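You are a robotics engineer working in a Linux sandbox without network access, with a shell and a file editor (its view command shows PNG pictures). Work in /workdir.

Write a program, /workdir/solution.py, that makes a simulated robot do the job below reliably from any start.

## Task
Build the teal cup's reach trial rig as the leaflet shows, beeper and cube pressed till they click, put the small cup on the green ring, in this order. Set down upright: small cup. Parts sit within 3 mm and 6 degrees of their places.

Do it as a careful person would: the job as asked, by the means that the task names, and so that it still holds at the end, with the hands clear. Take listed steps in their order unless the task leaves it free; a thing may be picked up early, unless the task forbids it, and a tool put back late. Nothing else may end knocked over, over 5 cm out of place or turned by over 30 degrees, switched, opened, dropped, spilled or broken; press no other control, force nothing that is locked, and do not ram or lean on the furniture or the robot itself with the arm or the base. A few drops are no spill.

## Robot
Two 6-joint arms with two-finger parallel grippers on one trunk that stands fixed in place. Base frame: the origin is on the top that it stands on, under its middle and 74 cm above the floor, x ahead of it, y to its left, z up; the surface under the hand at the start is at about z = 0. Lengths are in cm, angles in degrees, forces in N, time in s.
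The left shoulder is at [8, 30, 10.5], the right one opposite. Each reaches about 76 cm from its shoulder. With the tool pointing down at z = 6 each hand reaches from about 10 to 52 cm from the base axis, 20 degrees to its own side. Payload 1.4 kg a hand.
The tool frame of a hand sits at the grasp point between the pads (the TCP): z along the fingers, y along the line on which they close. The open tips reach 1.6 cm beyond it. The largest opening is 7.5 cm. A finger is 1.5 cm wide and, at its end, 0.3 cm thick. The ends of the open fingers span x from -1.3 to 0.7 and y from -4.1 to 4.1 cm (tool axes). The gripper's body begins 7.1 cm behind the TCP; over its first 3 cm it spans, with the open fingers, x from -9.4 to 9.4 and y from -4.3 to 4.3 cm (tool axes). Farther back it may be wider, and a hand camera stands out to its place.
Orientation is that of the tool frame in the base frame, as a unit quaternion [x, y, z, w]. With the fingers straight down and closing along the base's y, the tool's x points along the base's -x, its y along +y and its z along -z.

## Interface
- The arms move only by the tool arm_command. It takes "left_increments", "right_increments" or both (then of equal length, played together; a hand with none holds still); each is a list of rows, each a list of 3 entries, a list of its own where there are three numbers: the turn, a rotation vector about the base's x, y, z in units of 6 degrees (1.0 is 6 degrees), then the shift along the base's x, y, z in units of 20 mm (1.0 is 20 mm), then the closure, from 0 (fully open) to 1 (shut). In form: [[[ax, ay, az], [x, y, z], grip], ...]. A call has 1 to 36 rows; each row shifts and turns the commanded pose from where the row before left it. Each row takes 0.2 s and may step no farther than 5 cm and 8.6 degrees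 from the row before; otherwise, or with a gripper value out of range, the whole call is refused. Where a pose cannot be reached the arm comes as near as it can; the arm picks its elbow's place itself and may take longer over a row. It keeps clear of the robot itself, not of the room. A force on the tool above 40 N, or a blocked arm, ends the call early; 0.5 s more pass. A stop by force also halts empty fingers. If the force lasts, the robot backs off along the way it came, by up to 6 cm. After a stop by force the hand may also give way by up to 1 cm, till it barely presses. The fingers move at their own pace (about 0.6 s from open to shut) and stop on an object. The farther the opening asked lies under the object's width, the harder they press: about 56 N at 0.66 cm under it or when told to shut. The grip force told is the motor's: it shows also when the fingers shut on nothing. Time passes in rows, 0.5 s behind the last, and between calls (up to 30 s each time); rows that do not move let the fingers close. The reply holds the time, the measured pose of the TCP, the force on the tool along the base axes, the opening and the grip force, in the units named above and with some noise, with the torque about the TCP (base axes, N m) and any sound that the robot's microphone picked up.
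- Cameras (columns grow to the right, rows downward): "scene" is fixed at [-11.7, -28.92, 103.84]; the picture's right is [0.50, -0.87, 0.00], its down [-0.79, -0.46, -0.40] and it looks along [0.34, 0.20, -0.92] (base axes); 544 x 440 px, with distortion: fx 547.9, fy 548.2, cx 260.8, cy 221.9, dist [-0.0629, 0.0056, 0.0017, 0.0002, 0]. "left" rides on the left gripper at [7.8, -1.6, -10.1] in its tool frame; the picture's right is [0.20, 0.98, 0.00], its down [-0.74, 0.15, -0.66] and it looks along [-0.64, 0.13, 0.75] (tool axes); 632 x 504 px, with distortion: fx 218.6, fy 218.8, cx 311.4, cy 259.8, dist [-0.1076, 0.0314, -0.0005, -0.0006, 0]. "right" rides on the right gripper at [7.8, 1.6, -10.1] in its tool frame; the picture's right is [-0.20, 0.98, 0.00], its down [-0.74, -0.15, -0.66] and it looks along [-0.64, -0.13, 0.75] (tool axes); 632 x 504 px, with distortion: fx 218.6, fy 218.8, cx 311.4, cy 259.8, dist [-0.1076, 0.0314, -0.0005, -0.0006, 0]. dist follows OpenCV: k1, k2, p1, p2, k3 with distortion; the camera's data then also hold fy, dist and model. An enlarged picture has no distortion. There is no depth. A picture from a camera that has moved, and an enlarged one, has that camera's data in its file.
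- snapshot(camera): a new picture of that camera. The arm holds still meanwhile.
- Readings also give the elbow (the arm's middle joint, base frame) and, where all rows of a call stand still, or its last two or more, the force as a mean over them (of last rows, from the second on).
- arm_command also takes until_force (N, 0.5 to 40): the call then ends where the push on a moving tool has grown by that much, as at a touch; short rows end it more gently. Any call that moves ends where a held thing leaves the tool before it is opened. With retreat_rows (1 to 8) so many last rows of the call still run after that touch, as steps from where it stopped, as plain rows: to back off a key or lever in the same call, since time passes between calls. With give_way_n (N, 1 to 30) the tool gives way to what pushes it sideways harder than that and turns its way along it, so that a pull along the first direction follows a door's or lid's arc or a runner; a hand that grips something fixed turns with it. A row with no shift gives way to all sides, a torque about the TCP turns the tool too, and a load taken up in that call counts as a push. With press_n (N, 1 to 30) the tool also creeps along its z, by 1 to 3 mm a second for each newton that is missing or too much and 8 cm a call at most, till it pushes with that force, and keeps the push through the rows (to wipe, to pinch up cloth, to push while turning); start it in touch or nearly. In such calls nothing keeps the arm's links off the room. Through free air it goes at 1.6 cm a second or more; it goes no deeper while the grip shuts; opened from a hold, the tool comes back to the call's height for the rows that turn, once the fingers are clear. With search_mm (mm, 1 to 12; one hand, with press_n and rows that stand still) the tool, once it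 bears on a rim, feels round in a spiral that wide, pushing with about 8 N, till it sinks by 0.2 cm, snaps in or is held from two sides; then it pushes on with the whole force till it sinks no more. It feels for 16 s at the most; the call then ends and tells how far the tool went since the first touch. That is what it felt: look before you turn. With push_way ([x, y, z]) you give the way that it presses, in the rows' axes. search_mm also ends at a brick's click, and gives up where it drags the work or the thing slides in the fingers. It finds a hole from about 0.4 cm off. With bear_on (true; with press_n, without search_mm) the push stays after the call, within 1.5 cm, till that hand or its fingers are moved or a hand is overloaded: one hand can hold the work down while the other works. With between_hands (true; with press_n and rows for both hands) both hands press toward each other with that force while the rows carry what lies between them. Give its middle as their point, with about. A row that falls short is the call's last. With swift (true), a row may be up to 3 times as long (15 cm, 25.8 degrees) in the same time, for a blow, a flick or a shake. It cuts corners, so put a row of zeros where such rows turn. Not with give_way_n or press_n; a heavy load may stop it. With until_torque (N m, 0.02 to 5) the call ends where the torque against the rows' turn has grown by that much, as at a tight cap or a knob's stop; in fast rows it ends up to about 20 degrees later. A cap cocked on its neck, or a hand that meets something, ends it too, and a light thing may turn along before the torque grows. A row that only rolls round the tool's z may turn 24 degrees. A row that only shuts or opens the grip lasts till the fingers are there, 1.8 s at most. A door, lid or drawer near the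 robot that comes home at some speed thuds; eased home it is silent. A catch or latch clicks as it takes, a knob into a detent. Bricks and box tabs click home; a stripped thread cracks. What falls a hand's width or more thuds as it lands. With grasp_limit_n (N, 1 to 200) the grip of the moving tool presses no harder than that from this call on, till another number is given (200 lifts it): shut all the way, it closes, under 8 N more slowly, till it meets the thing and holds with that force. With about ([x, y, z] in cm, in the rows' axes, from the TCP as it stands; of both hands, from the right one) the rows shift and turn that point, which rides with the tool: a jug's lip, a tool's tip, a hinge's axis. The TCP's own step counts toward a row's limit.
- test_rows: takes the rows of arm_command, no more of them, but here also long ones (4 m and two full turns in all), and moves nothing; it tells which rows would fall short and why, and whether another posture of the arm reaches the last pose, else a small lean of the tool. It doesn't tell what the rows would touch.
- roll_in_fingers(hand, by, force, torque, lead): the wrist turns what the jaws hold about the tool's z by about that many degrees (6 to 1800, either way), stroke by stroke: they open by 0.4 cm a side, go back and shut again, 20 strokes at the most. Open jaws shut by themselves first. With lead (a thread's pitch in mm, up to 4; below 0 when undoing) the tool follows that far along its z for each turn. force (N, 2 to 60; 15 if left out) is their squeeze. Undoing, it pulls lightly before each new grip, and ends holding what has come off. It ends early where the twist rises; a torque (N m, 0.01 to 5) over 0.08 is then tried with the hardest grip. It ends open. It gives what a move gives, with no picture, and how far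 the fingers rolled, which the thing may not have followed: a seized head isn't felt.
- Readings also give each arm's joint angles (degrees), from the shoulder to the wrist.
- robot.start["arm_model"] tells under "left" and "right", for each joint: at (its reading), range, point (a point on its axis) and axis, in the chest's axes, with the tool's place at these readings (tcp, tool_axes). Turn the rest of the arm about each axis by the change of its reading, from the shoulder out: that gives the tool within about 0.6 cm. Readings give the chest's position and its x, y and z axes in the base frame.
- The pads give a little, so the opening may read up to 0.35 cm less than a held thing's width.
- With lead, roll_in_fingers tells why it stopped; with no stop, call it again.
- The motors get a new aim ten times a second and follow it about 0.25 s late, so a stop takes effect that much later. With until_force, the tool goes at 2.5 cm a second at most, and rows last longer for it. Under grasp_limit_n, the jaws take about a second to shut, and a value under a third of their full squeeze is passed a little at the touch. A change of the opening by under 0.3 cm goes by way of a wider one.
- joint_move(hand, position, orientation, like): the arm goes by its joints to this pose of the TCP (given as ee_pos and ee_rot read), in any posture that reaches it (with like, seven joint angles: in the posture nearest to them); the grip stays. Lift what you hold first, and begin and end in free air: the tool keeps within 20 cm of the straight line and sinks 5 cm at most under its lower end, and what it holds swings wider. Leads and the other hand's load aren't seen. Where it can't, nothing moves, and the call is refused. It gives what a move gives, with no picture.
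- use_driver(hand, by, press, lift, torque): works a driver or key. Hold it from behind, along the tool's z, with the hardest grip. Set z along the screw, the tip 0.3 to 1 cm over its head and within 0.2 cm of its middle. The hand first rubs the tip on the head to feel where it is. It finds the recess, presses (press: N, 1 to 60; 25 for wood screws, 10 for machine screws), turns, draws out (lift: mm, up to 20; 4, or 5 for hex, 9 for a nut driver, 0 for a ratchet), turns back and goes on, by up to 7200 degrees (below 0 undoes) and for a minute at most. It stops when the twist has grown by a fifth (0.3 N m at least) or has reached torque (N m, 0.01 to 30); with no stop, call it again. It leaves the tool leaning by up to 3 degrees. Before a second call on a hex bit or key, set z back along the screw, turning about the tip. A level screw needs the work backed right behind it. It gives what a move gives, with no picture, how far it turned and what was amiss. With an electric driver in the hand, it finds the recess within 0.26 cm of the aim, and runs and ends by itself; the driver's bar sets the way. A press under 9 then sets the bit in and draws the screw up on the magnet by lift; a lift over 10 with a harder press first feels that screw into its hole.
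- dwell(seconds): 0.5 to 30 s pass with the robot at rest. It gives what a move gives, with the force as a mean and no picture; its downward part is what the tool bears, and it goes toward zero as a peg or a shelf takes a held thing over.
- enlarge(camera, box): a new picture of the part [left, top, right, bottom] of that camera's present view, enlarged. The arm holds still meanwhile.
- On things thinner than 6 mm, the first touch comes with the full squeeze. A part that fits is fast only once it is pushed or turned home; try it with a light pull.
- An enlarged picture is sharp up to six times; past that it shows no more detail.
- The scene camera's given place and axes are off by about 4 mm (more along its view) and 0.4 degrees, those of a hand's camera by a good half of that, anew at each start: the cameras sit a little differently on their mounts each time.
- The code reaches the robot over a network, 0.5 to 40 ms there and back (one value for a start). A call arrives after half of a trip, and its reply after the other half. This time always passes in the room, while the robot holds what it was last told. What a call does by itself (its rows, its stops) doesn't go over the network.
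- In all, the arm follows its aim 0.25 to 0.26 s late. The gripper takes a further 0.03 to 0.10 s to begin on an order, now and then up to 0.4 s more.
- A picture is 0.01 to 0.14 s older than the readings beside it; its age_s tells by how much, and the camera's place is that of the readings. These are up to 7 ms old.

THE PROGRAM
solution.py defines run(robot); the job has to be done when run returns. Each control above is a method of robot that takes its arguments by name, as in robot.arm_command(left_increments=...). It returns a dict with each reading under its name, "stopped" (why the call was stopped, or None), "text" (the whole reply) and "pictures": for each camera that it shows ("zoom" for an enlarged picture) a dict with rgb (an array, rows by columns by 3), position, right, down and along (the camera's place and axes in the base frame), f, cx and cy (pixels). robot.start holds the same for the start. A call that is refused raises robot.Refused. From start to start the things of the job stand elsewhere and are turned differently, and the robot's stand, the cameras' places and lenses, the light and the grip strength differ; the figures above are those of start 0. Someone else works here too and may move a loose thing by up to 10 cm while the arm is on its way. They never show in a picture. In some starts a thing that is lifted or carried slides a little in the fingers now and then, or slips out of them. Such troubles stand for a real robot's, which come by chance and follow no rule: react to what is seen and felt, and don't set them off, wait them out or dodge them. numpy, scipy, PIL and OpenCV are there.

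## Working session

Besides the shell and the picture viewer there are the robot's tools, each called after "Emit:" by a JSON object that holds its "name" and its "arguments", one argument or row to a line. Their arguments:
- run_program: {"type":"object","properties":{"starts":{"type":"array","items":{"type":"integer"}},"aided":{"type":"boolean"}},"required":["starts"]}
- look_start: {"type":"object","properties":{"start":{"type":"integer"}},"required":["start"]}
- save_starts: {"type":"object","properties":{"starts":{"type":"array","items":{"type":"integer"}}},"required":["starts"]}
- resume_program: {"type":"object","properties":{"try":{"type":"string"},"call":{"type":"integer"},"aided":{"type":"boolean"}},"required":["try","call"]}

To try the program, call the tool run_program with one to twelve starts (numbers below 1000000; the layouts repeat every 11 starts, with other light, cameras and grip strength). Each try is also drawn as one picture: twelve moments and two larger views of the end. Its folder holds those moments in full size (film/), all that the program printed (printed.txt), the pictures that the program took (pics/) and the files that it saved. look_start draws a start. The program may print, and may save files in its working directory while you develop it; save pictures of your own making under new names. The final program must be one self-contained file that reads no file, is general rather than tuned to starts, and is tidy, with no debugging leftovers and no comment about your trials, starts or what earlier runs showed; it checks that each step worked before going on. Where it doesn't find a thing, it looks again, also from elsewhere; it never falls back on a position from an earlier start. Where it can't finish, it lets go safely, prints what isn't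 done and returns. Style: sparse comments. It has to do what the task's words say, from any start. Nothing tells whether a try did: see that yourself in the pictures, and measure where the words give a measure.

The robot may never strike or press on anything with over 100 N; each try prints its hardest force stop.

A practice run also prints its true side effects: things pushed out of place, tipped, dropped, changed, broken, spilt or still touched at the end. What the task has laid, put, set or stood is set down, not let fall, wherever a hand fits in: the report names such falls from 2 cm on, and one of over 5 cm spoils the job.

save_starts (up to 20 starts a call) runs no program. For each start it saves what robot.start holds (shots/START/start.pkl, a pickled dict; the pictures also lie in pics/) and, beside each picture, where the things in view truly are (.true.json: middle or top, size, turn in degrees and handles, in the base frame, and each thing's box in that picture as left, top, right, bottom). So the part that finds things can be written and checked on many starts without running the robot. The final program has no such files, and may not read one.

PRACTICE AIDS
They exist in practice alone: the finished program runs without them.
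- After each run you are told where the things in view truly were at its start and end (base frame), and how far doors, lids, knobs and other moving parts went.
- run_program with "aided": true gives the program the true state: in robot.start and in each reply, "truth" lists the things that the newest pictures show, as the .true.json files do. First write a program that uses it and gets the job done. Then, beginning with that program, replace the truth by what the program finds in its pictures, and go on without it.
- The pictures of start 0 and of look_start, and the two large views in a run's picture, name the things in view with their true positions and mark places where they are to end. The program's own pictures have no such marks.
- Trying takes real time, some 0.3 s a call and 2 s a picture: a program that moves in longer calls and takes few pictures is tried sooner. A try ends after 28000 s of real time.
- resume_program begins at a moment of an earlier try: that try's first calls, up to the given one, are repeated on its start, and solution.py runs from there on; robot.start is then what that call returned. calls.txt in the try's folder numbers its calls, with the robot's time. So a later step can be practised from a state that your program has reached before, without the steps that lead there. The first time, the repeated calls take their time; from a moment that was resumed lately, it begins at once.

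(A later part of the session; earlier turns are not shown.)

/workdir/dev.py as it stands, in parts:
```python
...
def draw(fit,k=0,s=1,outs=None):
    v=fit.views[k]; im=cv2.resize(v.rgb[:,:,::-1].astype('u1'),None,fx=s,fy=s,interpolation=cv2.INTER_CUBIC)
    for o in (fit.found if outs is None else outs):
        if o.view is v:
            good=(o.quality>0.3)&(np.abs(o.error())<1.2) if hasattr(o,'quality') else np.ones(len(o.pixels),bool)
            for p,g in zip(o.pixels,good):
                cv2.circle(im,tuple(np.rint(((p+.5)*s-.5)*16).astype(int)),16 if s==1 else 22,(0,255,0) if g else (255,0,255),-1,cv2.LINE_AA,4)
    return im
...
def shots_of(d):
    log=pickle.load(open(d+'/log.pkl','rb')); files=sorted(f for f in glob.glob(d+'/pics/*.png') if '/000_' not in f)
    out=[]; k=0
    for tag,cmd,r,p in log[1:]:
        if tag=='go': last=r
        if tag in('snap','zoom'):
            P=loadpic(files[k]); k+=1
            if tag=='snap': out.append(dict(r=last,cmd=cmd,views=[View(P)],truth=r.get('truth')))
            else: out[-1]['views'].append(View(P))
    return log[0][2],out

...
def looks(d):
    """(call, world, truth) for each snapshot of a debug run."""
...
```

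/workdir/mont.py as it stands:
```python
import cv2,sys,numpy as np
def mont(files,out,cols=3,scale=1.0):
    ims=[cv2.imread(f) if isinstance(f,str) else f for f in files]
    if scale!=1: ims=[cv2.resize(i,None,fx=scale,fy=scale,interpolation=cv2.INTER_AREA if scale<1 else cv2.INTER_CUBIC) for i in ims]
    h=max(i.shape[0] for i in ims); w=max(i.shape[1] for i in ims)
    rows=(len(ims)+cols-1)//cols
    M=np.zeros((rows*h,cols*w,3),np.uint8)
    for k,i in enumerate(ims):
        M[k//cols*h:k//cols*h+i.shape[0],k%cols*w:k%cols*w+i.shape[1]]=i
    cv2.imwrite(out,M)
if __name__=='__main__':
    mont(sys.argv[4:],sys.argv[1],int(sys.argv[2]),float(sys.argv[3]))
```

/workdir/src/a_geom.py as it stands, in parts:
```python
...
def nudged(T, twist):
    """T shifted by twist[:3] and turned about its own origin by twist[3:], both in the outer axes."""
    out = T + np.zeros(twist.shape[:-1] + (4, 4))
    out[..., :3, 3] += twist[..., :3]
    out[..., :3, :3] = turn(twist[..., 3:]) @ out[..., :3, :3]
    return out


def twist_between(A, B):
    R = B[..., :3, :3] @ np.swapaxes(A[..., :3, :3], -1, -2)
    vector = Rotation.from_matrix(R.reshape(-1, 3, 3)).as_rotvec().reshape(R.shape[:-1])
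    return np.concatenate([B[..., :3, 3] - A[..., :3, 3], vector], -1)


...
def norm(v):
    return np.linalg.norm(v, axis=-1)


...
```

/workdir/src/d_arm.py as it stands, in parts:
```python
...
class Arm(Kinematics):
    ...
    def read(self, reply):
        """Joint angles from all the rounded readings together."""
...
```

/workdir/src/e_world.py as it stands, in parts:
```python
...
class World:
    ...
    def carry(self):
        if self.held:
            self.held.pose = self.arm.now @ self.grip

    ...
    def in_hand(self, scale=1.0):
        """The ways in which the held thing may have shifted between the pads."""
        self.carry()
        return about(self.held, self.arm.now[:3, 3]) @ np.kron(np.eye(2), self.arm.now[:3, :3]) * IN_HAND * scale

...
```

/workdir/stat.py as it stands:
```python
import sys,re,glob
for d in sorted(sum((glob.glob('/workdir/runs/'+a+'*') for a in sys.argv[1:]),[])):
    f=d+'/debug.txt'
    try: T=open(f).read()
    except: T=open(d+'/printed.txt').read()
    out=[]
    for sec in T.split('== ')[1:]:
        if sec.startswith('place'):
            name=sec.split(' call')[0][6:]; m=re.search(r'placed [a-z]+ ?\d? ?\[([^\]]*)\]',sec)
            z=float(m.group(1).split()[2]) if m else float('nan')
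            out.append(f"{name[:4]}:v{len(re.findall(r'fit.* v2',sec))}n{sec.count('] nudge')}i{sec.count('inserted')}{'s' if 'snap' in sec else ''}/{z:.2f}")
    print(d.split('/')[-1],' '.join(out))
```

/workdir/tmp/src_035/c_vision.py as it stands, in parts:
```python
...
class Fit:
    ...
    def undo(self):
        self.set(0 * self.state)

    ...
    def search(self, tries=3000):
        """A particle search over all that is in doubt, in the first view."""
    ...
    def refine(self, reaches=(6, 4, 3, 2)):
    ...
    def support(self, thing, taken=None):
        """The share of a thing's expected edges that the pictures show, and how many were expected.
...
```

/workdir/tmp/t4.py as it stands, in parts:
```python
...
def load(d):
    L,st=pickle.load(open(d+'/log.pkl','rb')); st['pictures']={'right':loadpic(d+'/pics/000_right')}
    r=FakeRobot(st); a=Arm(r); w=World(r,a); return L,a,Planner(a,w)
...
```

View /workdir/tmp/v.png

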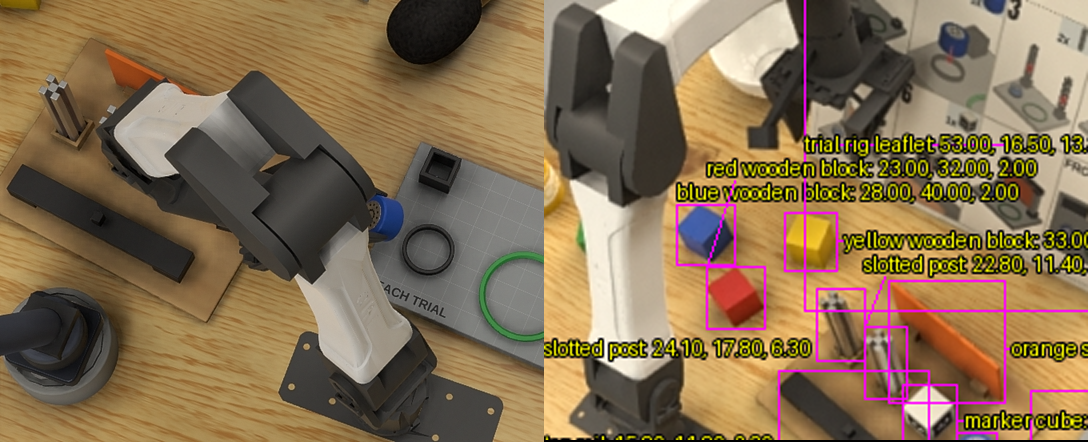

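```bash
cd /workdir; python3 - <<'E'
import pickle,numpy as np
LOG,st=pickle.load(open('runs/036_start181/log.pkl','rb'))
print(st['arm_model']['right']['axis'])
calls=[e for e in LOG if e[0] not in('state','world')]
for c in list(range(236,300)):
    tr=calls[c-1][2].get('truth')
    if tr: print(c,calls[c-1][0],[(t['centre'],t.get('yaw'),t.get('tilt')) for t in tr if t['name'] in('slotted post','trial base')][:3])
E
```

```text
[[0.0, 0.0, 1.0], [-0.0083, 1.0, 0.0], [0.0, 0.0, 0.0], [-0.0083, 1.0, 0.0], [-0.0083, 1.0, 0.0], [-0.9997, -0.0083, 0.0248], [-0.0248, 0.0064, -0.9997]]
236 arm_command [([21.7, -34.9, 1.8], -94.0, 0), ([20.3, 7.8, 6.3], -98.0, 0), ([19.6, 2.8, 6.3], -98.0, 17)]
237 snapshot [([21.7, -34.9, 1.8], -94.0, 0), ([20.3, 7.8, 6.3], -98.0, 0), ([19.6, 2.8, 6.3], -98.0, 17)]
238 arm_command [([21.7, -34.9, 1.8], -94.0, 0), ([20.3, 7.8, 6.3], -98.0, 0), ([19.6, 2.8, 6.3], -98.0, 17)]
239 snapshot [([21.7, -34.9, 1.8], -94.0, 0), ([20.3, 7.8, 6.3], -98.0, 0), ([19.6, 2.8, 6.3], -98.0, 17)]
240 enlarge [([21.7, -34.9, 1.8], -94.0, 0), ([20.3, 7.8, 6.3], -98.0, 0), ([19.6, 2.8, 6.3], -98.0, 17)]
241 arm_command [([21.7, -34.9, 1.8], -94.0, 0), ([20.3, 7.8, 6.3], -98.0, 0), ([19.6, 2.8, 6.3], -98.0, 17)]
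242 arm_command [([21.7, -34.9, 1.8], -94.0, 0), ([20.3, 7.8, 6.3], -98.0, 0), ([19.6, 2.8, 6.3], -98.0, 17)]
243 snapshot [([21.7, -34.9, 1.8], -94.0, 0), ([20.3, 7.8, 6.3], -98.0, 0), ([19.6, 2.8, 6.3], -98.0, 17)]
244 arm_command [([21.7, -34.9, 1.8], -94.0, 0), ([20.3, 7.8, 6.3], -98.0, 0), ([19.6, 2.8, 6.3], -98.0, 17)]
245 arm_command [([21.7, -34.9, 1.8], -94.0, 0), ([20.3, 7.8, 6.3], -98.0, 0), ([19.6, 2.8, 6.3], -98.0, 17)]
246 arm_command [([21.7, -34.9, 1.8], -94.0, 0), ([20.3, 7.8, 6.3], -98.0, 0), ([19.6, 2.7, 9.9], -98.0, 18)]
247 snapshot [([21.7, -34.9, 1.8], -94.0, 0), ([20.3, 7.8, 6.3], -98.0, 0), ([19.6, 2.7, 9.9], -98.0, 18)]
248 arm_command [([21.7, -34.9, 1.8], -94.0, 0), ([20.3, 7.8, 6.3], -98.0, 0), ([26.5, -43.4, 11.9], 176.0, 9)]
249 snapshot [([21.7, -34.9, 1.8], -94.0, 0), ([20.3, 7.8, 6.3], -98.0, 0), ([26.5, -43.4, 11.9], 176.0, 9)]
250 enlarge [([21.7, -34.9, 1.8], -94.0, 0), ([20.3, 7.8, 6.3], -98.0, 0), ([26.5, -43.4, 11.9], 176.0, 9)]
251 arm_command [([21.7, -34.9, 1.8], -94.0, 0), ([20.3, 7.8, 6.3], -98.0, 0), ([27.0, -43.3, 9.5], 176.0, 9)]
252 arm_command [([21.7, -34.9, 1.8], -94.0, 0), ([20.3, 7.8, 6.3], -98.0, 0), ([27.2, -43.5, 9.4], 176.0, 9)]
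253 arm_command [([21.7, -34.9, 1.8], -94.0, 0), ([20.3, 7.8, 6.3], -98.0, 0), ([27.2, -43.5, 9.4], 176.0, 9)]
254 snapshot [([21.7, -34.9, 1.8], -94.0, 0), ([20.3, 7.8, 6.3], -98.0, 0), ([27.2, -43.5, 9.4], 176.0, 9)]
255 enlarge [([21.7, -34.9, 1.8], -94.0, 0), ([20.3, 7.8, 6.3], -98.0, 0), ([27.2, -43.5, 9.4], 176.0, 9)]
256 arm_command [([21.7, -34.9, 1.8], -94.0, 0), ([20.3, 7.8, 6.3], -98.0, 0), ([27.2, -43.4, 9.4], 176.0, 9)]
257 arm_command [([21.7, -34.9, 1.8], -94.0, 0), ([20.3, 7.8, 6.3], -98.0, 0), ([27.2, -43.4, 9.4], 176.0, 9)]
258 arm_command [([21.7, -34.9, 1.8], -94.0, 0), ([20.3, 7.8, 6.3], -98.0, 0), ([27.2, -43.4, 9.4], 176.0, 9)]
259 arm_command [([21.7, -34.9, 1.8], -94.0, 0), ([20.3, 7.8, 6.3], -98.0, 0), ([27.2, -43.4, 9.3], 176.0, 9)]
260 arm_command [([21.7, -34.9, 1.8], -94.0, 0), ([20.3, 7.8, 6.3], -98.0, 0), ([27.2, -43.3, 9.3], 176.0, 9)]
261 arm_command [([21.7, -34.9, 1.8], -94.0, 0), ([20.3, 7.8, 6.3], -98.0, 0), ([27.2, -43.3, 9.3], 176.0, 9)]
262 arm_command [([21.7, -34.9, 1.8], -94.0, 0), ([20.3, 7.8, 6.3], -98.0, 0), ([27.3, -43.4, 8.4], 176.0, 8)]
263 arm_command [([21.7, -34.9, 1.8], -94.0, 0), ([20.3, 7.8, 6.3], -98.0, 0), ([27.3, -43.3, 8.2], 176.0, 8)]
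264 arm_command [([21.7, -34.9, 1.8], -94.0, 0), ([20.3, 7.8, 6.3], -98.0, 0), ([27.3, -43.3, 8.1], 176.0, 8)]
265 arm_command [([21.7, -34.9, 1.8], -94.0, 0), ([20.3, 7.8, 6.3], -98.0, 0), ([27.3, -43.3, 8.1], 176.0, 7)]
266 arm_command [([21.7, -34.9, 1.8], -94.0, 0), ([20.3, 7.8, 6.3], -98.0, 0), ([27.3, -43.3, 8.1], 176.0, 7)]
267 snapshot [([21.7, -34.9, 1.8], -94.0, 0), ([20.3, 7.8, 6.3], -98.0, 0), ([27.3, -43.3, 8.1], 176.0, 7)]
268 enlarge [([21.7, -34.9, 1.8], -94.0, 0), ([20.3, 7.8, 6.3], -98.0, 0), ([27.3, -43.3, 8.1], 176.0, 7)]
269 arm_command [([21.6, -34.8, 2.2], -95.0, 2), ([20.3, 7.8, 6.3], -98.0, 0), ([27.1, -43.2, 8.9], 176.0, 8)]
270 arm_command [([21.6, -34.8, 2.1], -95.0, 1), ([20.3, 7.8, 6.3], -98.0, 0), ([27.3, -43.3, 8.7], 176.0, 9)]
271 arm_command [([21.6, -34.8, 2.2], -95.0, 2), ([20.3, 7.8, 6.3], -98.0, 0), ([27.2, -43.3, 8.9], 176.0, 9)]
272 arm_command [([21.6, -34.8, 2.2], -95.0, 2), ([20.3, 7.8, 6.3], -98.0, 0), ([27.2, -43.3, 9.1], 176.0, 9)]
273 arm_command [([21.6, -34.8, 1.8], -94.0, 0), ([20.3, 7.8, 6.3], -98.0, 0), ([27.3, -43.2, 9.5], 176.0, 7)]
274 snapshot [([21.6, -34.8, 1.8], -94.0, 0), ([20.3, 7.8, 6.3], -98.0, 0), ([27.3, -43.2, 9.5], 176.0, 7)]
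275 enlarge [([21.6, -34.8, 1.8], -94.0, 0), ([20.3, 7.8, 6.3], -98.0, 0), ([27.2, -43.0, 9.5], 177.0, 8)]
276 arm_command [([21.6, -34.8, 1.8], -94.0, 0), ([20.3, 7.8, 6.3], -98.0, 0), ([27.1, -42.9, 9.5], 176.0, 8)]
277 arm_command [([21.6, -34.8, 1.8], -94.0, 0), ([20.3, 7.8, 6.3], -98.0, 0), ([27.1, -42.9, 9.4], 177.0, 8)]
278 arm_command [([21.6, -34.8, 1.8], -94.0, 0), ([20.3, 7.8, 6.3], -98.0, 0), ([27.1, -43.0, 9.4], 176.0, 8)]
279 arm_command [([21.6, -34.8, 1.8], -94.0, 0), ([20.3, 7.8, 6.3], -98.0, 0), ([27.1, -43.0, 9.4], 176.0, 8)]
280 arm_command [([21.6, -34.8, 1.8], -94.0, 0), ([20.3, 7.8, 6.3], -98.0, 0), ([27.1, -43.2, 9.4], 177.0, 8)]
281 arm_command [([21.6, -34.8, 1.8], -94.0, 0), ([20.3, 7.8, 6.3], -98.0, 0), ([27.2, -43.2, 9.3], 177.0, 8)]
282 arm_command [([21.6, -34.8, 1.8], -94.0, 0), ([20.3, 7.8, 6.3], -98.0, 0), ([27.6, -43.6, 9.2], 177.0, 7)]
283 arm_command [([21.6, -34.8, 1.8], -94.0, 0), ([20.3, 7.8, 6.3], -98.0, 0), ([27.6, -43.6, 9.2], 177.0, 7)]
284 arm_command [([21.6, -34.8, 1.8], -94.0, 0), ([20.3, 7.8, 6.3], -98.0, 0), ([27.6, -43.6, 9.2], 177.0, 7)]
285 arm_command [([21.6, -34.8, 1.8], -94.0, 0), ([20.3, 7.8, 6.3], -98.0, 0), ([27.6, -43.6, 9.2], 177.0, 7)]
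286 snapshot [([21.6, -34.8, 1.8], -94.0, 0), ([20.3, 7.8, 6.3], -98.0, 0), ([27.6, -43.6, 9.2], 177.0, 7)]
287 enlarge [([21.6, -34.8, 1.8], -94.0, 0), ([20.3, 7.8, 6.3], -98.0, 0), ([27.6, -43.6, 9.2], 177.0, 7)]
288 arm_command [([21.6, -34.8, 1.8], -94.0, 0), ([20.3, 7.8, 6.3], -98.0, 0), ([27.9, -43.9, 10.0], 177.0, 7)]
289 arm_command [([21.6, -34.8, 1.8], -94.0, 0), ([20.3, 7.8, 6.3], -98.0, 0), ([27.4, -43.5, 10.0], 176.0, 8)]
290 arm_command [([21.6, -34.8, 1.8], -94.0, 0), ([20.3, 7.8, 6.3], -98.0, 0), ([27.2, -43.4, 9.7], 176.0, 8)]
291 arm_command [([21.6, -34.8, 1.8], -94.0, 0), ([20.3, 7.8, 6.3], -98.0, 0), ([27.1, -43.4, 9.5], 176.0, 8)]
292 arm_command [([21.6, -34.8, 1.8], -94.0, 0), ([20.3, 7.8, 6.3], -98.0, 0), ([27.1, -43.4, 9.3], 176.0, 9)]
293 snapshot [([21.6, -34.8, 1.8], -94.0, 0), ([20.3, 7.8, 6.3], -98.0, 0), ([27.1, -43.4, 9.3], 176.0, 9)]
294 enlarge [([21.6, -34.8, 1.8], -94.0, 0), ([20.3, 7.8, 6.3], -98.0, 0), ([27.1, -43.4, 9.4], 176.0, 9)]
295 arm_command [([21.6, -34.8, 1.8], -94.0, 0), ([20.3, 7.8, 6.3], -98.0, 0), ([27.2, -43.4, 8.7], 176.0, 8)]
296 arm_command [([21.6, -34.8, 1.8], -94.0, 0), ([20.3, 7.8, 6.3], -98.0, 0), ([27.2, -43.4, 8.7], 176.0, 8)]
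297 arm_command [([21.6, -34.8, 1.8], -94.0, 0), ([20.3, 7.8, 6.3], -98.0, 0), ([27.3, -43.4, 8.4], 176.0, 9)]
298 arm_command [([21.6, -34.8, 1.8], -94.0, 0), ([20.3, 7.8, 6.3], -98.0, 0), ([27.2, -43.3, 8.2], 176.0, 8)]
299 arm_command [([21.6, -34.8, 1.8], -94.0, 0), ([20.3, 7.8, 6.3], -98.0, 0), ([27.2, -43.3, 8.2], 176.0, 8)]
```

```bash
cd /workdir; cat > t59.py <<'E'
import glob,re,collections,numpy as np
S=collections.defaultdict(list)
for f in sorted(glob.glob('runs/02[6-9]*/debug.txt')+glob.glob('runs/03[0-6]*/debug.txt')):
    for sec in open(f).read().split('== ')[1:]:
        if not sec.startswith('pick') or 'EXAM' in sec or 'look_at' in sec: continue
        name=sec.split(' call')[0][5:]
        L=[l for l in sec.split('\n') if l.startswith('  fit')]
        k=[i for i,l in enumerate(L) if ' v2 ' in l]
        if not k or k[0]==0: continue
        g=lambda l: float(re.search(name+r':([0-9.]+)/',l).group(1))
        try: S[name.split()[0]].append((g(L[k[0]]),g(L[k[0]-1]),g(L[k[0]+1]),f.split('/')[1]))
        except Exception as e: pass
for n,v in S.items():
    v.sort(); print(n,len(v),'median',np.median([x[:3] for x in v],0),v[:5])
E
python3 t59.py
```

```text
beeper 72 median [0.59 0.9  0.82] [(0.4, 0.89, 0.83, '028_start123'), (0.52, 0.88, 0.81, '035_start176'), (0.54, 0.86, 0.78, '031_start154'), (0.54, 0.88, 0.82, '027_start6'), (0.54, 0.88, 0.83, '029_start138')]
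post 137 median [0.6  0.71 0.63] [(0.33, 0.56, 0.49, '036_start181'), (0.34, 0.39, 0.85, '030_start147'), (0.38, 0.4, 0.34, '027_start8'), (0.39, 0.4, 0.3, '027_start8'), (0.44, 0.5, 0.46, '027_start7')]
screen 66 median [0.74  0.745 0.7  ] [(0.38, 0.44, 0.42, '030_start147'), (0.49, 0.49, 0.55, '032_start164'), (0.5, 0.51, 0.58, '036_start186'), (0.5, 0.56, 0.47, '030_start148'), (0.53, 0.59, 0.43, '030_start151')]
rail 57 median [0.87 0.86 0.83] [(0.58, 0.6, 0.58, '030_start150'), (0.65, 0.65, 0.58, '028_start130'), (0.67, 0.61, 0.68, '030_start148'), (0.69, 0.66, 0.69, '030_start146'), (0.73, 0.42, 0.84, '031_start152')]
cube 50 median [0.81 0.9  0.72] [(0.6, 0.81, 0.64, '032_start155'), (0.65, 0.79, 0.8, '032_start157'), (0.65, 0.87, 0.66, '031_start147'), (0.67, 0.84, 0.72, '036_start182'), (0.68, 0.9, 0.79, '036_start186')]
cup 50 median [0.54  0.585 0.62 ] [(0.35, 0.45, 0.47, '032_start155'), (0.36, 0.44, 0.6, '029_start145'), (0.37, 0.46, 0.57, '028_start134'), (0.38, 0.48, 0.6, '028_start131'), (0.38, 0.51, 0.57, '032_start166')]
```

```bash
cd /workdir; cat > t60.py <<'E'
from dev import *
def sweep(d,calls):
  for c,s,make,truth in looks(d):
    if c in calls or not calls and s['held'] and 'post' in s['held']:
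        w=make(); w.carry(); t=w.held; w.views+=w.zooms; start=t.pose; out=[]
        tt=min([u for u in truth if u['name']=='slotted post'],key=lambda u:norm(np.array(u['centre'])-t.centre))
        for a in range(-15,16,3):
            w.put(t,nudged(start,np.r_[0,0,0,w.arm.now[:3,1]*a*DEG]))
            f=w.fit([t],{t:w.in_hand(0.8)}).refine((6,4,2)); out.append(f'{f.support(t)[0]:.2f}/{twist_between(start,t.pose)[3:]@w.arm.now[:3,1]/DEG:.0f}')
            if calls and a in(-9,0,9): cv2.imwrite(f'tmp/p{c}_{a}.png',draw(f,0))
            f.undo()
        print(c,len(w.views),tt['tilt'],*out)
sweep('runs/036_start181',[247,249,254])
sweep('runs/036_start182',[])
E
OMP_NUM_THREADS=1 python3 t60.py; python3 -c "
import cv2,numpy as np
cv2.imwrite('/workdir/tmp/v.png',np.hstack([cv2.resize(cv2.imread(f'/workdir/tmp/p254_{a}.png')[150:480,200:420],None,fx=2,fy=2,interpolation=cv2.INTER_CUBIC) for a in (-9,0,9)]))"
```

```text
247 2 18 0.01/-15 0.01/-12 0.00/-9 0.00/-6 0.00/-3 0.01/-0 0.02/3 0.03/6 0.01/9 0.01/12 0.00/15
249 1 9 0.00/-15 0.00/-12 0.00/-9 0.00/-6 0.00/-3 0.01/-0 0.01/3 0.01/6 0.00/9 0.00/12 0.00/15
254 1 9 0.00/-15 0.00/-12 0.00/-9 0.00/-6 0.00/-3 0.00/0 0.00/3 0.00/6 0.00/9 0.00/12 0.00/15
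69 1 1 0.30/-16 0.33/-13 0.37/-10 0.43/-7 0.66/-3 0.79/-0 0.80/2 0.65/6 0.59/9 0.57/12 0.53/15
71 2 1 0.19/-15 0.23/-12 0.28/-9 0.40/-6 0.57/-2 0.62/0 0.58/2 0.43/6 0.36/9 0.31/12 0.31/15
74 2 1 0.31/-15 0.34/-12 0.40/-9 0.51/-5 0.64/-2 0.66/-0 0.63/2 0.49/6 0.36/9 0.38/12 0.37/15
82 2 0 0.16/-15 0.19/-12 0.26/-9 0.46/-6 0.64/-3 0.67/0 0.63/3 0.48/7 0.42/10 0.36/12 0.34/15
99 1 0 0.26/-16 0.29/-13 0.34/-10 0.41/-7 0.60/-3 0.71/-1 0.70/3 0.58/6 0.53/9 0.51/12 0.49/15
101 2 1 0.29/-16 0.37/-12 0.41/-10 0.51/-6 0.66/-2 0.72/-0 0.68/2 0.62/6 0.49/9 0.48/12 0.43/16
105 2 1 0.32/-15 0.41/-12 0.45/-9 0.57/-5 0.66/-2 0.70/-0 0.65/3 0.54/6 0.38/9 0.37/12 0.36/15
115 2 1 0.22/-15 0.28/-13 0.35/-10 0.54/-6 0.67/-2 0.70/0 0.65/3 0.50/7 0.46/9 0.38/12 0.36/15
```

View /workdir/tmp/v.png

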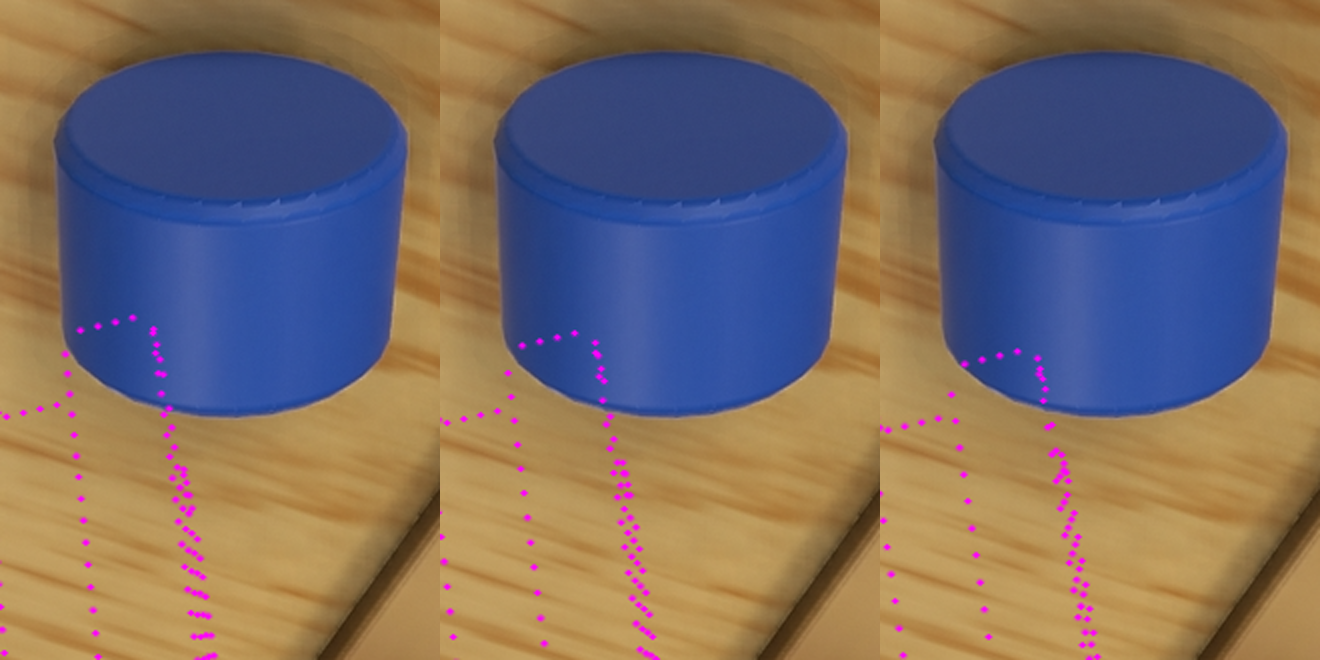

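```bash
cd /workdir; sed -i "s#files=sorted(f for f in glob.glob(d+'/pics/\*.png') if '/000_' not in f)#files=sorted((f for f in glob.glob(d+'/pics/*.png') if '/000_' not in f),key=lambda f:int(f.split('/')[-1].split('_')[0]))#" dev.py; sed -i "s/^sweep('runs\/036_start182.*//" t60.py; OMP_NUM_THREADS=1 python3 t60.py; python3 -c "
import cv2,numpy as np
cv2.imwrite('/workdir/tmp/v.png',np.hstack([cv2.resize(cv2.imread(f'/workdir/tmp/p254_{a}.png')[174:504,200:420],None,fx=2,fy=2,interpolation=cv2.INTER_CUBIC) for a in (-9,0,9)]))"
```

```text
247 1 18 0.31/-15 0.34/-12 0.35/-8 0.38/-5 0.40/-2 0.44/1 0.52/4 0.53/6 0.64/9 0.58/12 0.42/15
249 2 9 0.37/-15 0.37/-12 0.40/-9 0.47/-5 0.58/-3 0.63/1 0.62/3 0.55/7 0.49/9 0.45/12 0.39/15
254 2 9 0.36/-15 0.44/-11 0.48/-9 0.54/-6 0.62/-3 0.65/-0 0.65/3 0.61/7 0.48/9 0.45/12 0.39/15
```

View /workdir/tmp/v.png

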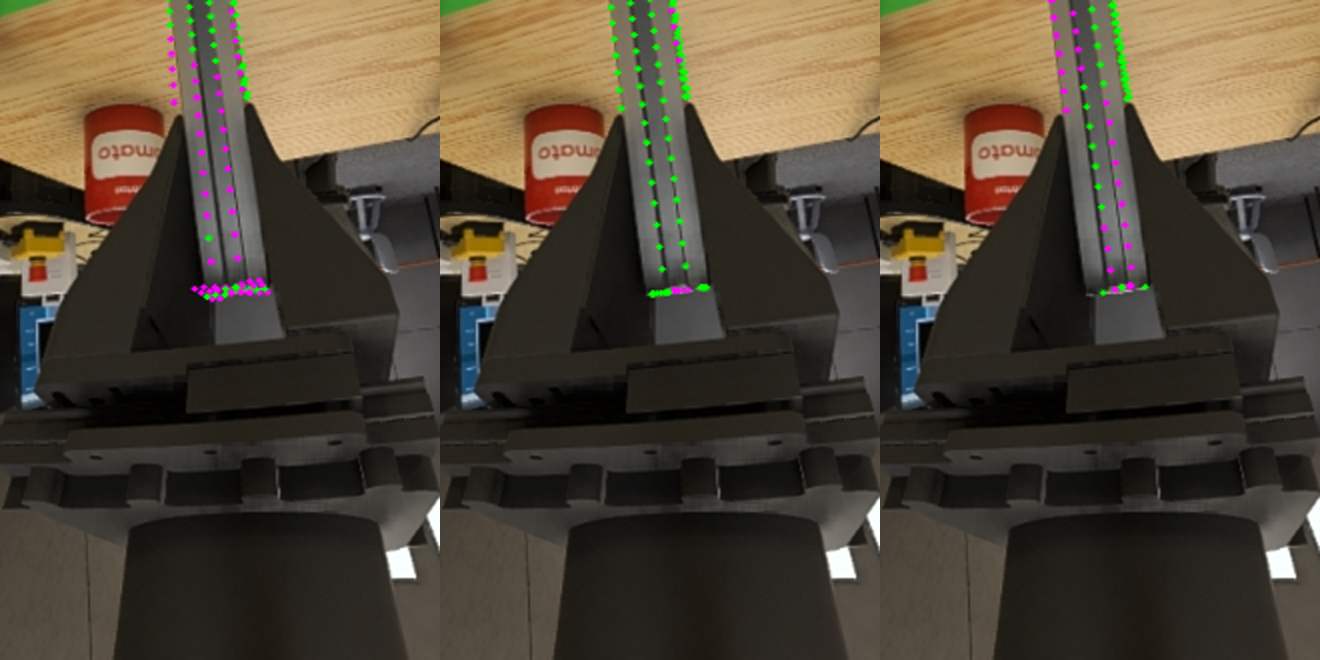

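```bash
cd /workdir; cat > t61.py <<'E'
from dev import *
for c,s,make,truth in looks('runs/036_start181'):
    if c==254: break
w=make(); w.carry(); t=w.held; base=w.things['base']; w.views+=w.zooms
print(w.arm.now, w.arm.error, w.eye, t.pose, base.pose, sep='\n')
f=w.fit([base,t],{t:w.in_hand(0.6)}).refine((6,4,2)); print(f.support(base),f.support(t))
cv2.imwrite('tmp/v.png',np.hstack([draw(f,0),cv2.resize(draw(f,1),(632,504))]))
print([u for u in truth if 'post' in u['name']])
E
OMP_NUM_THREADS=1 python3 t61.py
```

```text
[[ -0.83   0.13   0.55  25.66]
 [  0.12   0.99  -0.07 -43.65]
 [ -0.55   0.01  -0.83  10.83]
 [  0.     0.     0.     1.  ]]
[-2.76 -0.35 -0.31 -3.69 -1.26 -2.16  0.07 -0.01  0.61  0.9  -1.35  0.82 -0.11  0.   -0.   -0.01 -0.09 -0.08 -0.03 -0.   -0.01  0.  ]
[[ -0.2   -0.74  -0.64   7.9 ]
 [  0.98  -0.15  -0.13   1.84]
 [ -0.    -0.66   0.75 -10.21]
 [  0.     0.     0.     1.  ]]
[[ -0.99  -0.13   0.    26.25]
 [  0.13  -0.99   0.   -43.6 ]
 [  0.     0.     1.     3.86]
 [  0.     0.     0.     1.  ]]
[[ -0.13   0.99   0.    21.79]
 [ -0.99  -0.13   0.   -34.95]
 [  0.     0.     1.     0.  ]
 [  0.     0.     0.     1.  ]]
(np.float64(0.8009120770492426), np.float64(470.54999999999995)) (np.float64(0.6585464037693424), np.float64(185.62414373789267))
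[{'name': 'slotted post', 'centre': [20.3, 7.8, 6.3], 'size': [2.0, 2.0, 11.0], 'yaw': -98.0, 'tilt': 0, 'foot_top_z': [0.8, 11.8]}, {'name': 'slotted post', 'centre': [27.2, -43.5, 9.4], 'size': [2.0, 2.0, 11.0], 'yaw': 176.0, 'tilt': 9, 'foot_top_z': [3.8, 15.0]}]
```

View /workdir/tmp/v.png

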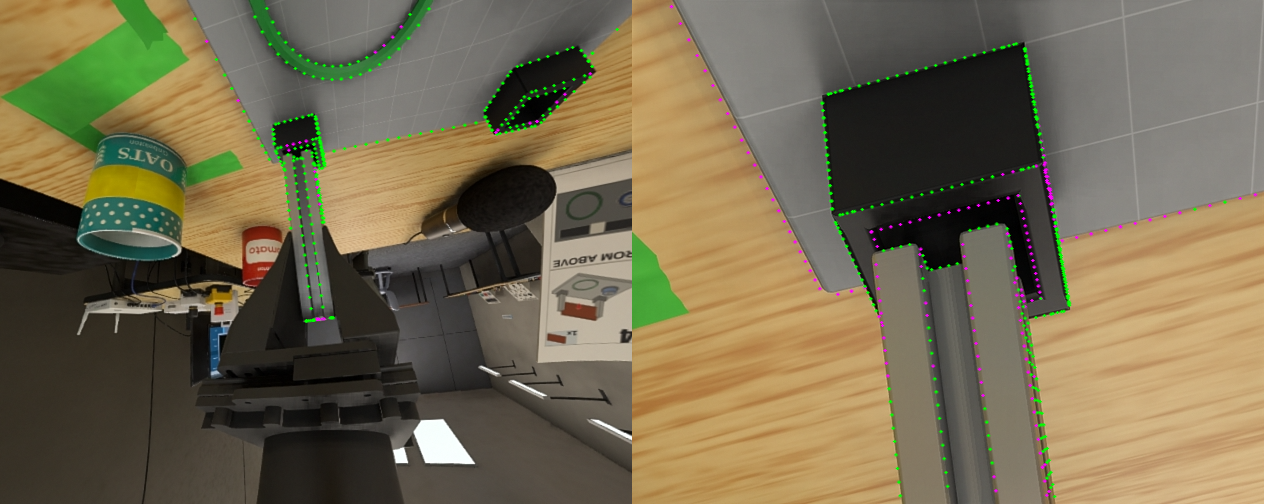

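```bash
cd /workdir; python3 stat.py 027 028 029 030 031 032 033 035 | grep -o "[a-z]*:v[0-9]*n[0-9]*i[0-9]*" | sed 's/:v.*i/ /' | sort | uniq -c | tr '\n' ';'; echo; sed -n 228,262p runs/036_start181/debug.txt | sed 's/ lead \[[^]]*\]//; s/ dcam.*//' | cut -c1-170
```

```text
      3 beep 0;     68 beep 1;      2 cube 0;     48 cube 1;      1 cup 0;     48 cup 1;    115 post 1;     14 post 2;      1 post 3;      1 post 4;      2 post 8;      5 rail 0;     55 rail 1;      7 rail 2;      1 rail 3;      8 rail 8;      1 scre 0;     60 scre 1;      3 scre 2;      2 scre 3;      1 scre 4;      1 scre 6;      5 scre 8;
Setback: the beeper could not be picked up.
   !! recover 95
    [96] straight at [ 20.33 -18.2   10.26] F [ 1.   1.  -0.1] w 6.15 
== pick beeper call 96 t=309.1 cpu=231
   !! look_at 96
    [97] travel at [ 19.07 -20.76  18.24] F [ 1.   0.6 -0.6] w 6.15 
  fit143 [98] v1 base:0.87/175 board:0.68/49 post 2:0.23/54 cube:0.66/97 beeper:0.45/50 screen:0.79/29 rail:0.90/32
  fit144 [98] v1 base:0.87/175 board:0.68/49 post 2:0.23/54 cube:0.66/97 beeper:0.45/49 screen:0.79/29 rail:0.90/32
  fit145 [99] v2 beeper:0.34/197
  fit146 [99] v2 beeper:0.32/195
  fit147 [99] v2 beeper:0.58/112
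  fit148 [99] v2 beeper:0.56/112
   !! look_at 99
  fit149 [100] v1 base:0.86/175 board:0.67/49 post 2:0.24/54 cube:0.70/97 beeper:0.88/23 screen:0.78/29 rail:0.91/32
  fit150 [101] v2 beeper:0.59/110
  fit151 [101] v2 beeper:0.55/112
  fit152 [101] v2 beeper:0.34/195
  fit153 [101] v2 beeper:0.32/195
  fit154 [101] v2 base:0.83/211 board:0.70/86 post 2:0.24/55 cube:0.68/96 beeper:0.55/112 screen:0.76/29 rail:0.90/30
   !! EXAM 101 beeper [ 19.9 -18.2   1.9] 90 True true ([18.9, -18.3, 2.0], -69.0, 90)
   !! RIGHT -30 > 44 at [ 30. -20.   1.] tilt 16
    [102] travel at [ 20.01 -18.21   7.71] F [-1.5  0.1  0.4] w 6.15 
  fit155 [103] v1 base:0.90/209 board:0.63/42 post 2:0.84/25 cube:0.90/76 beeper:0.87/32 screen:0.89/16 rail:0.55/33
  fit156 [104] v2 beeper:0.44/148
  fit157 [104] v2 beeper:0.51/151
  fit158 [104] v2 beeper:0.37/233
  fit159 [104] v2 beeper:0.61/220
   !! look_at 104
    [105] travel at [ 19.2  -20.56  18.34] F [ 0.6 -1.8 -1.3] w 6.15 
  fit160 [106] v1 base:0.87/175 board:0.66/49 post 2:0.23/54 cube:0.67/97 beeper:0.45/50 screen:0.76/28 rail:0.91/32
  fit161 [106] v1 base:0.87/175 board:0.65/49 post 2:0.23/54 cube:0.67/97 beeper:0.46/49 screen:0.76/28 rail:0.91/32
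  fit162 [107] v2 beeper:0.34/194
  fit163 [107] v2 beeper:0.32/195
  fit164 [107] v2 beeper:0.59/112
  fit165 [107] v2 beeper:0.56/112
```

```bash
cd /workdir; python3 stat.py 027 028 029 030 031 032 033 035 | grep "i[4-8]" | cut -c1-200; python3 -c "
import cv2,numpy as np
cv2.imwrite('/workdir/tmp/v.png',np.vstack([np.hstack([cv2.resize(cv2.imread(f'/workdir/runs/036_start181/fit{k}.jpg'),(474,378)) for k in r]) for r in ((157,158,159),(162,163,164))]))"
```

```text
028_start126 beep:v2n3i1s/0.01 post:v3n7i1/-0.01 post:v26n45i8/nan post:v18n27i8/-0.00 scre:v3n3i1/0.01 rail:v3n5i1/0.02 cube:v2n11i1s/0.01 cup:v3n2i1/0.00
029_start145 beep:v2n2i1s/0.00 post:v9n17i4/-0.00 post:v3n5i1/-0.01 scre:v3n4i1/0.00 rail:v3n3i1/0.02 cube:v2n4i1s/0.01 cup:v3n3i1/-0.00
030_start146 beep:v2n4i1s/-0.00 post:v3n3i1/-0.00 post:v3n3i1/-0.01 scre:v14n34i6/-0.00 rail:v17n29i8/nan rail:v17n29i8/nan rail:v17n36i8/nan rail:v3n2i1/0.01 cube:v2n6i1s/0.00 cup:v3n2i1/0.00
030_start147 beep:v2n4i1s/0.01 post:v3n4i1/-0.01 post:v3n4i1/-0.01 scre:v19n31i8/nan scre:v7n13i3/nan scre:v17n45i8/nan scre:v17n40i8/nan scre:v17n42i8/nan scre:v1n0i0/nan scre:v17n37i8/nan scre:v10n2
030_start148 beep:v2n4i1s/0.00 post:v3n8i1/-0.01 post:v3n6i1/-0.01 scre:v3n4i1/0.00 rail:v17n32i8/nan rail:v17n28i8/nan rail:v17n26i8/nan rail:v8n14i3/nan rail:v0n0i0/nan rail:v0n0i0/nan rail:v18n31i8
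```

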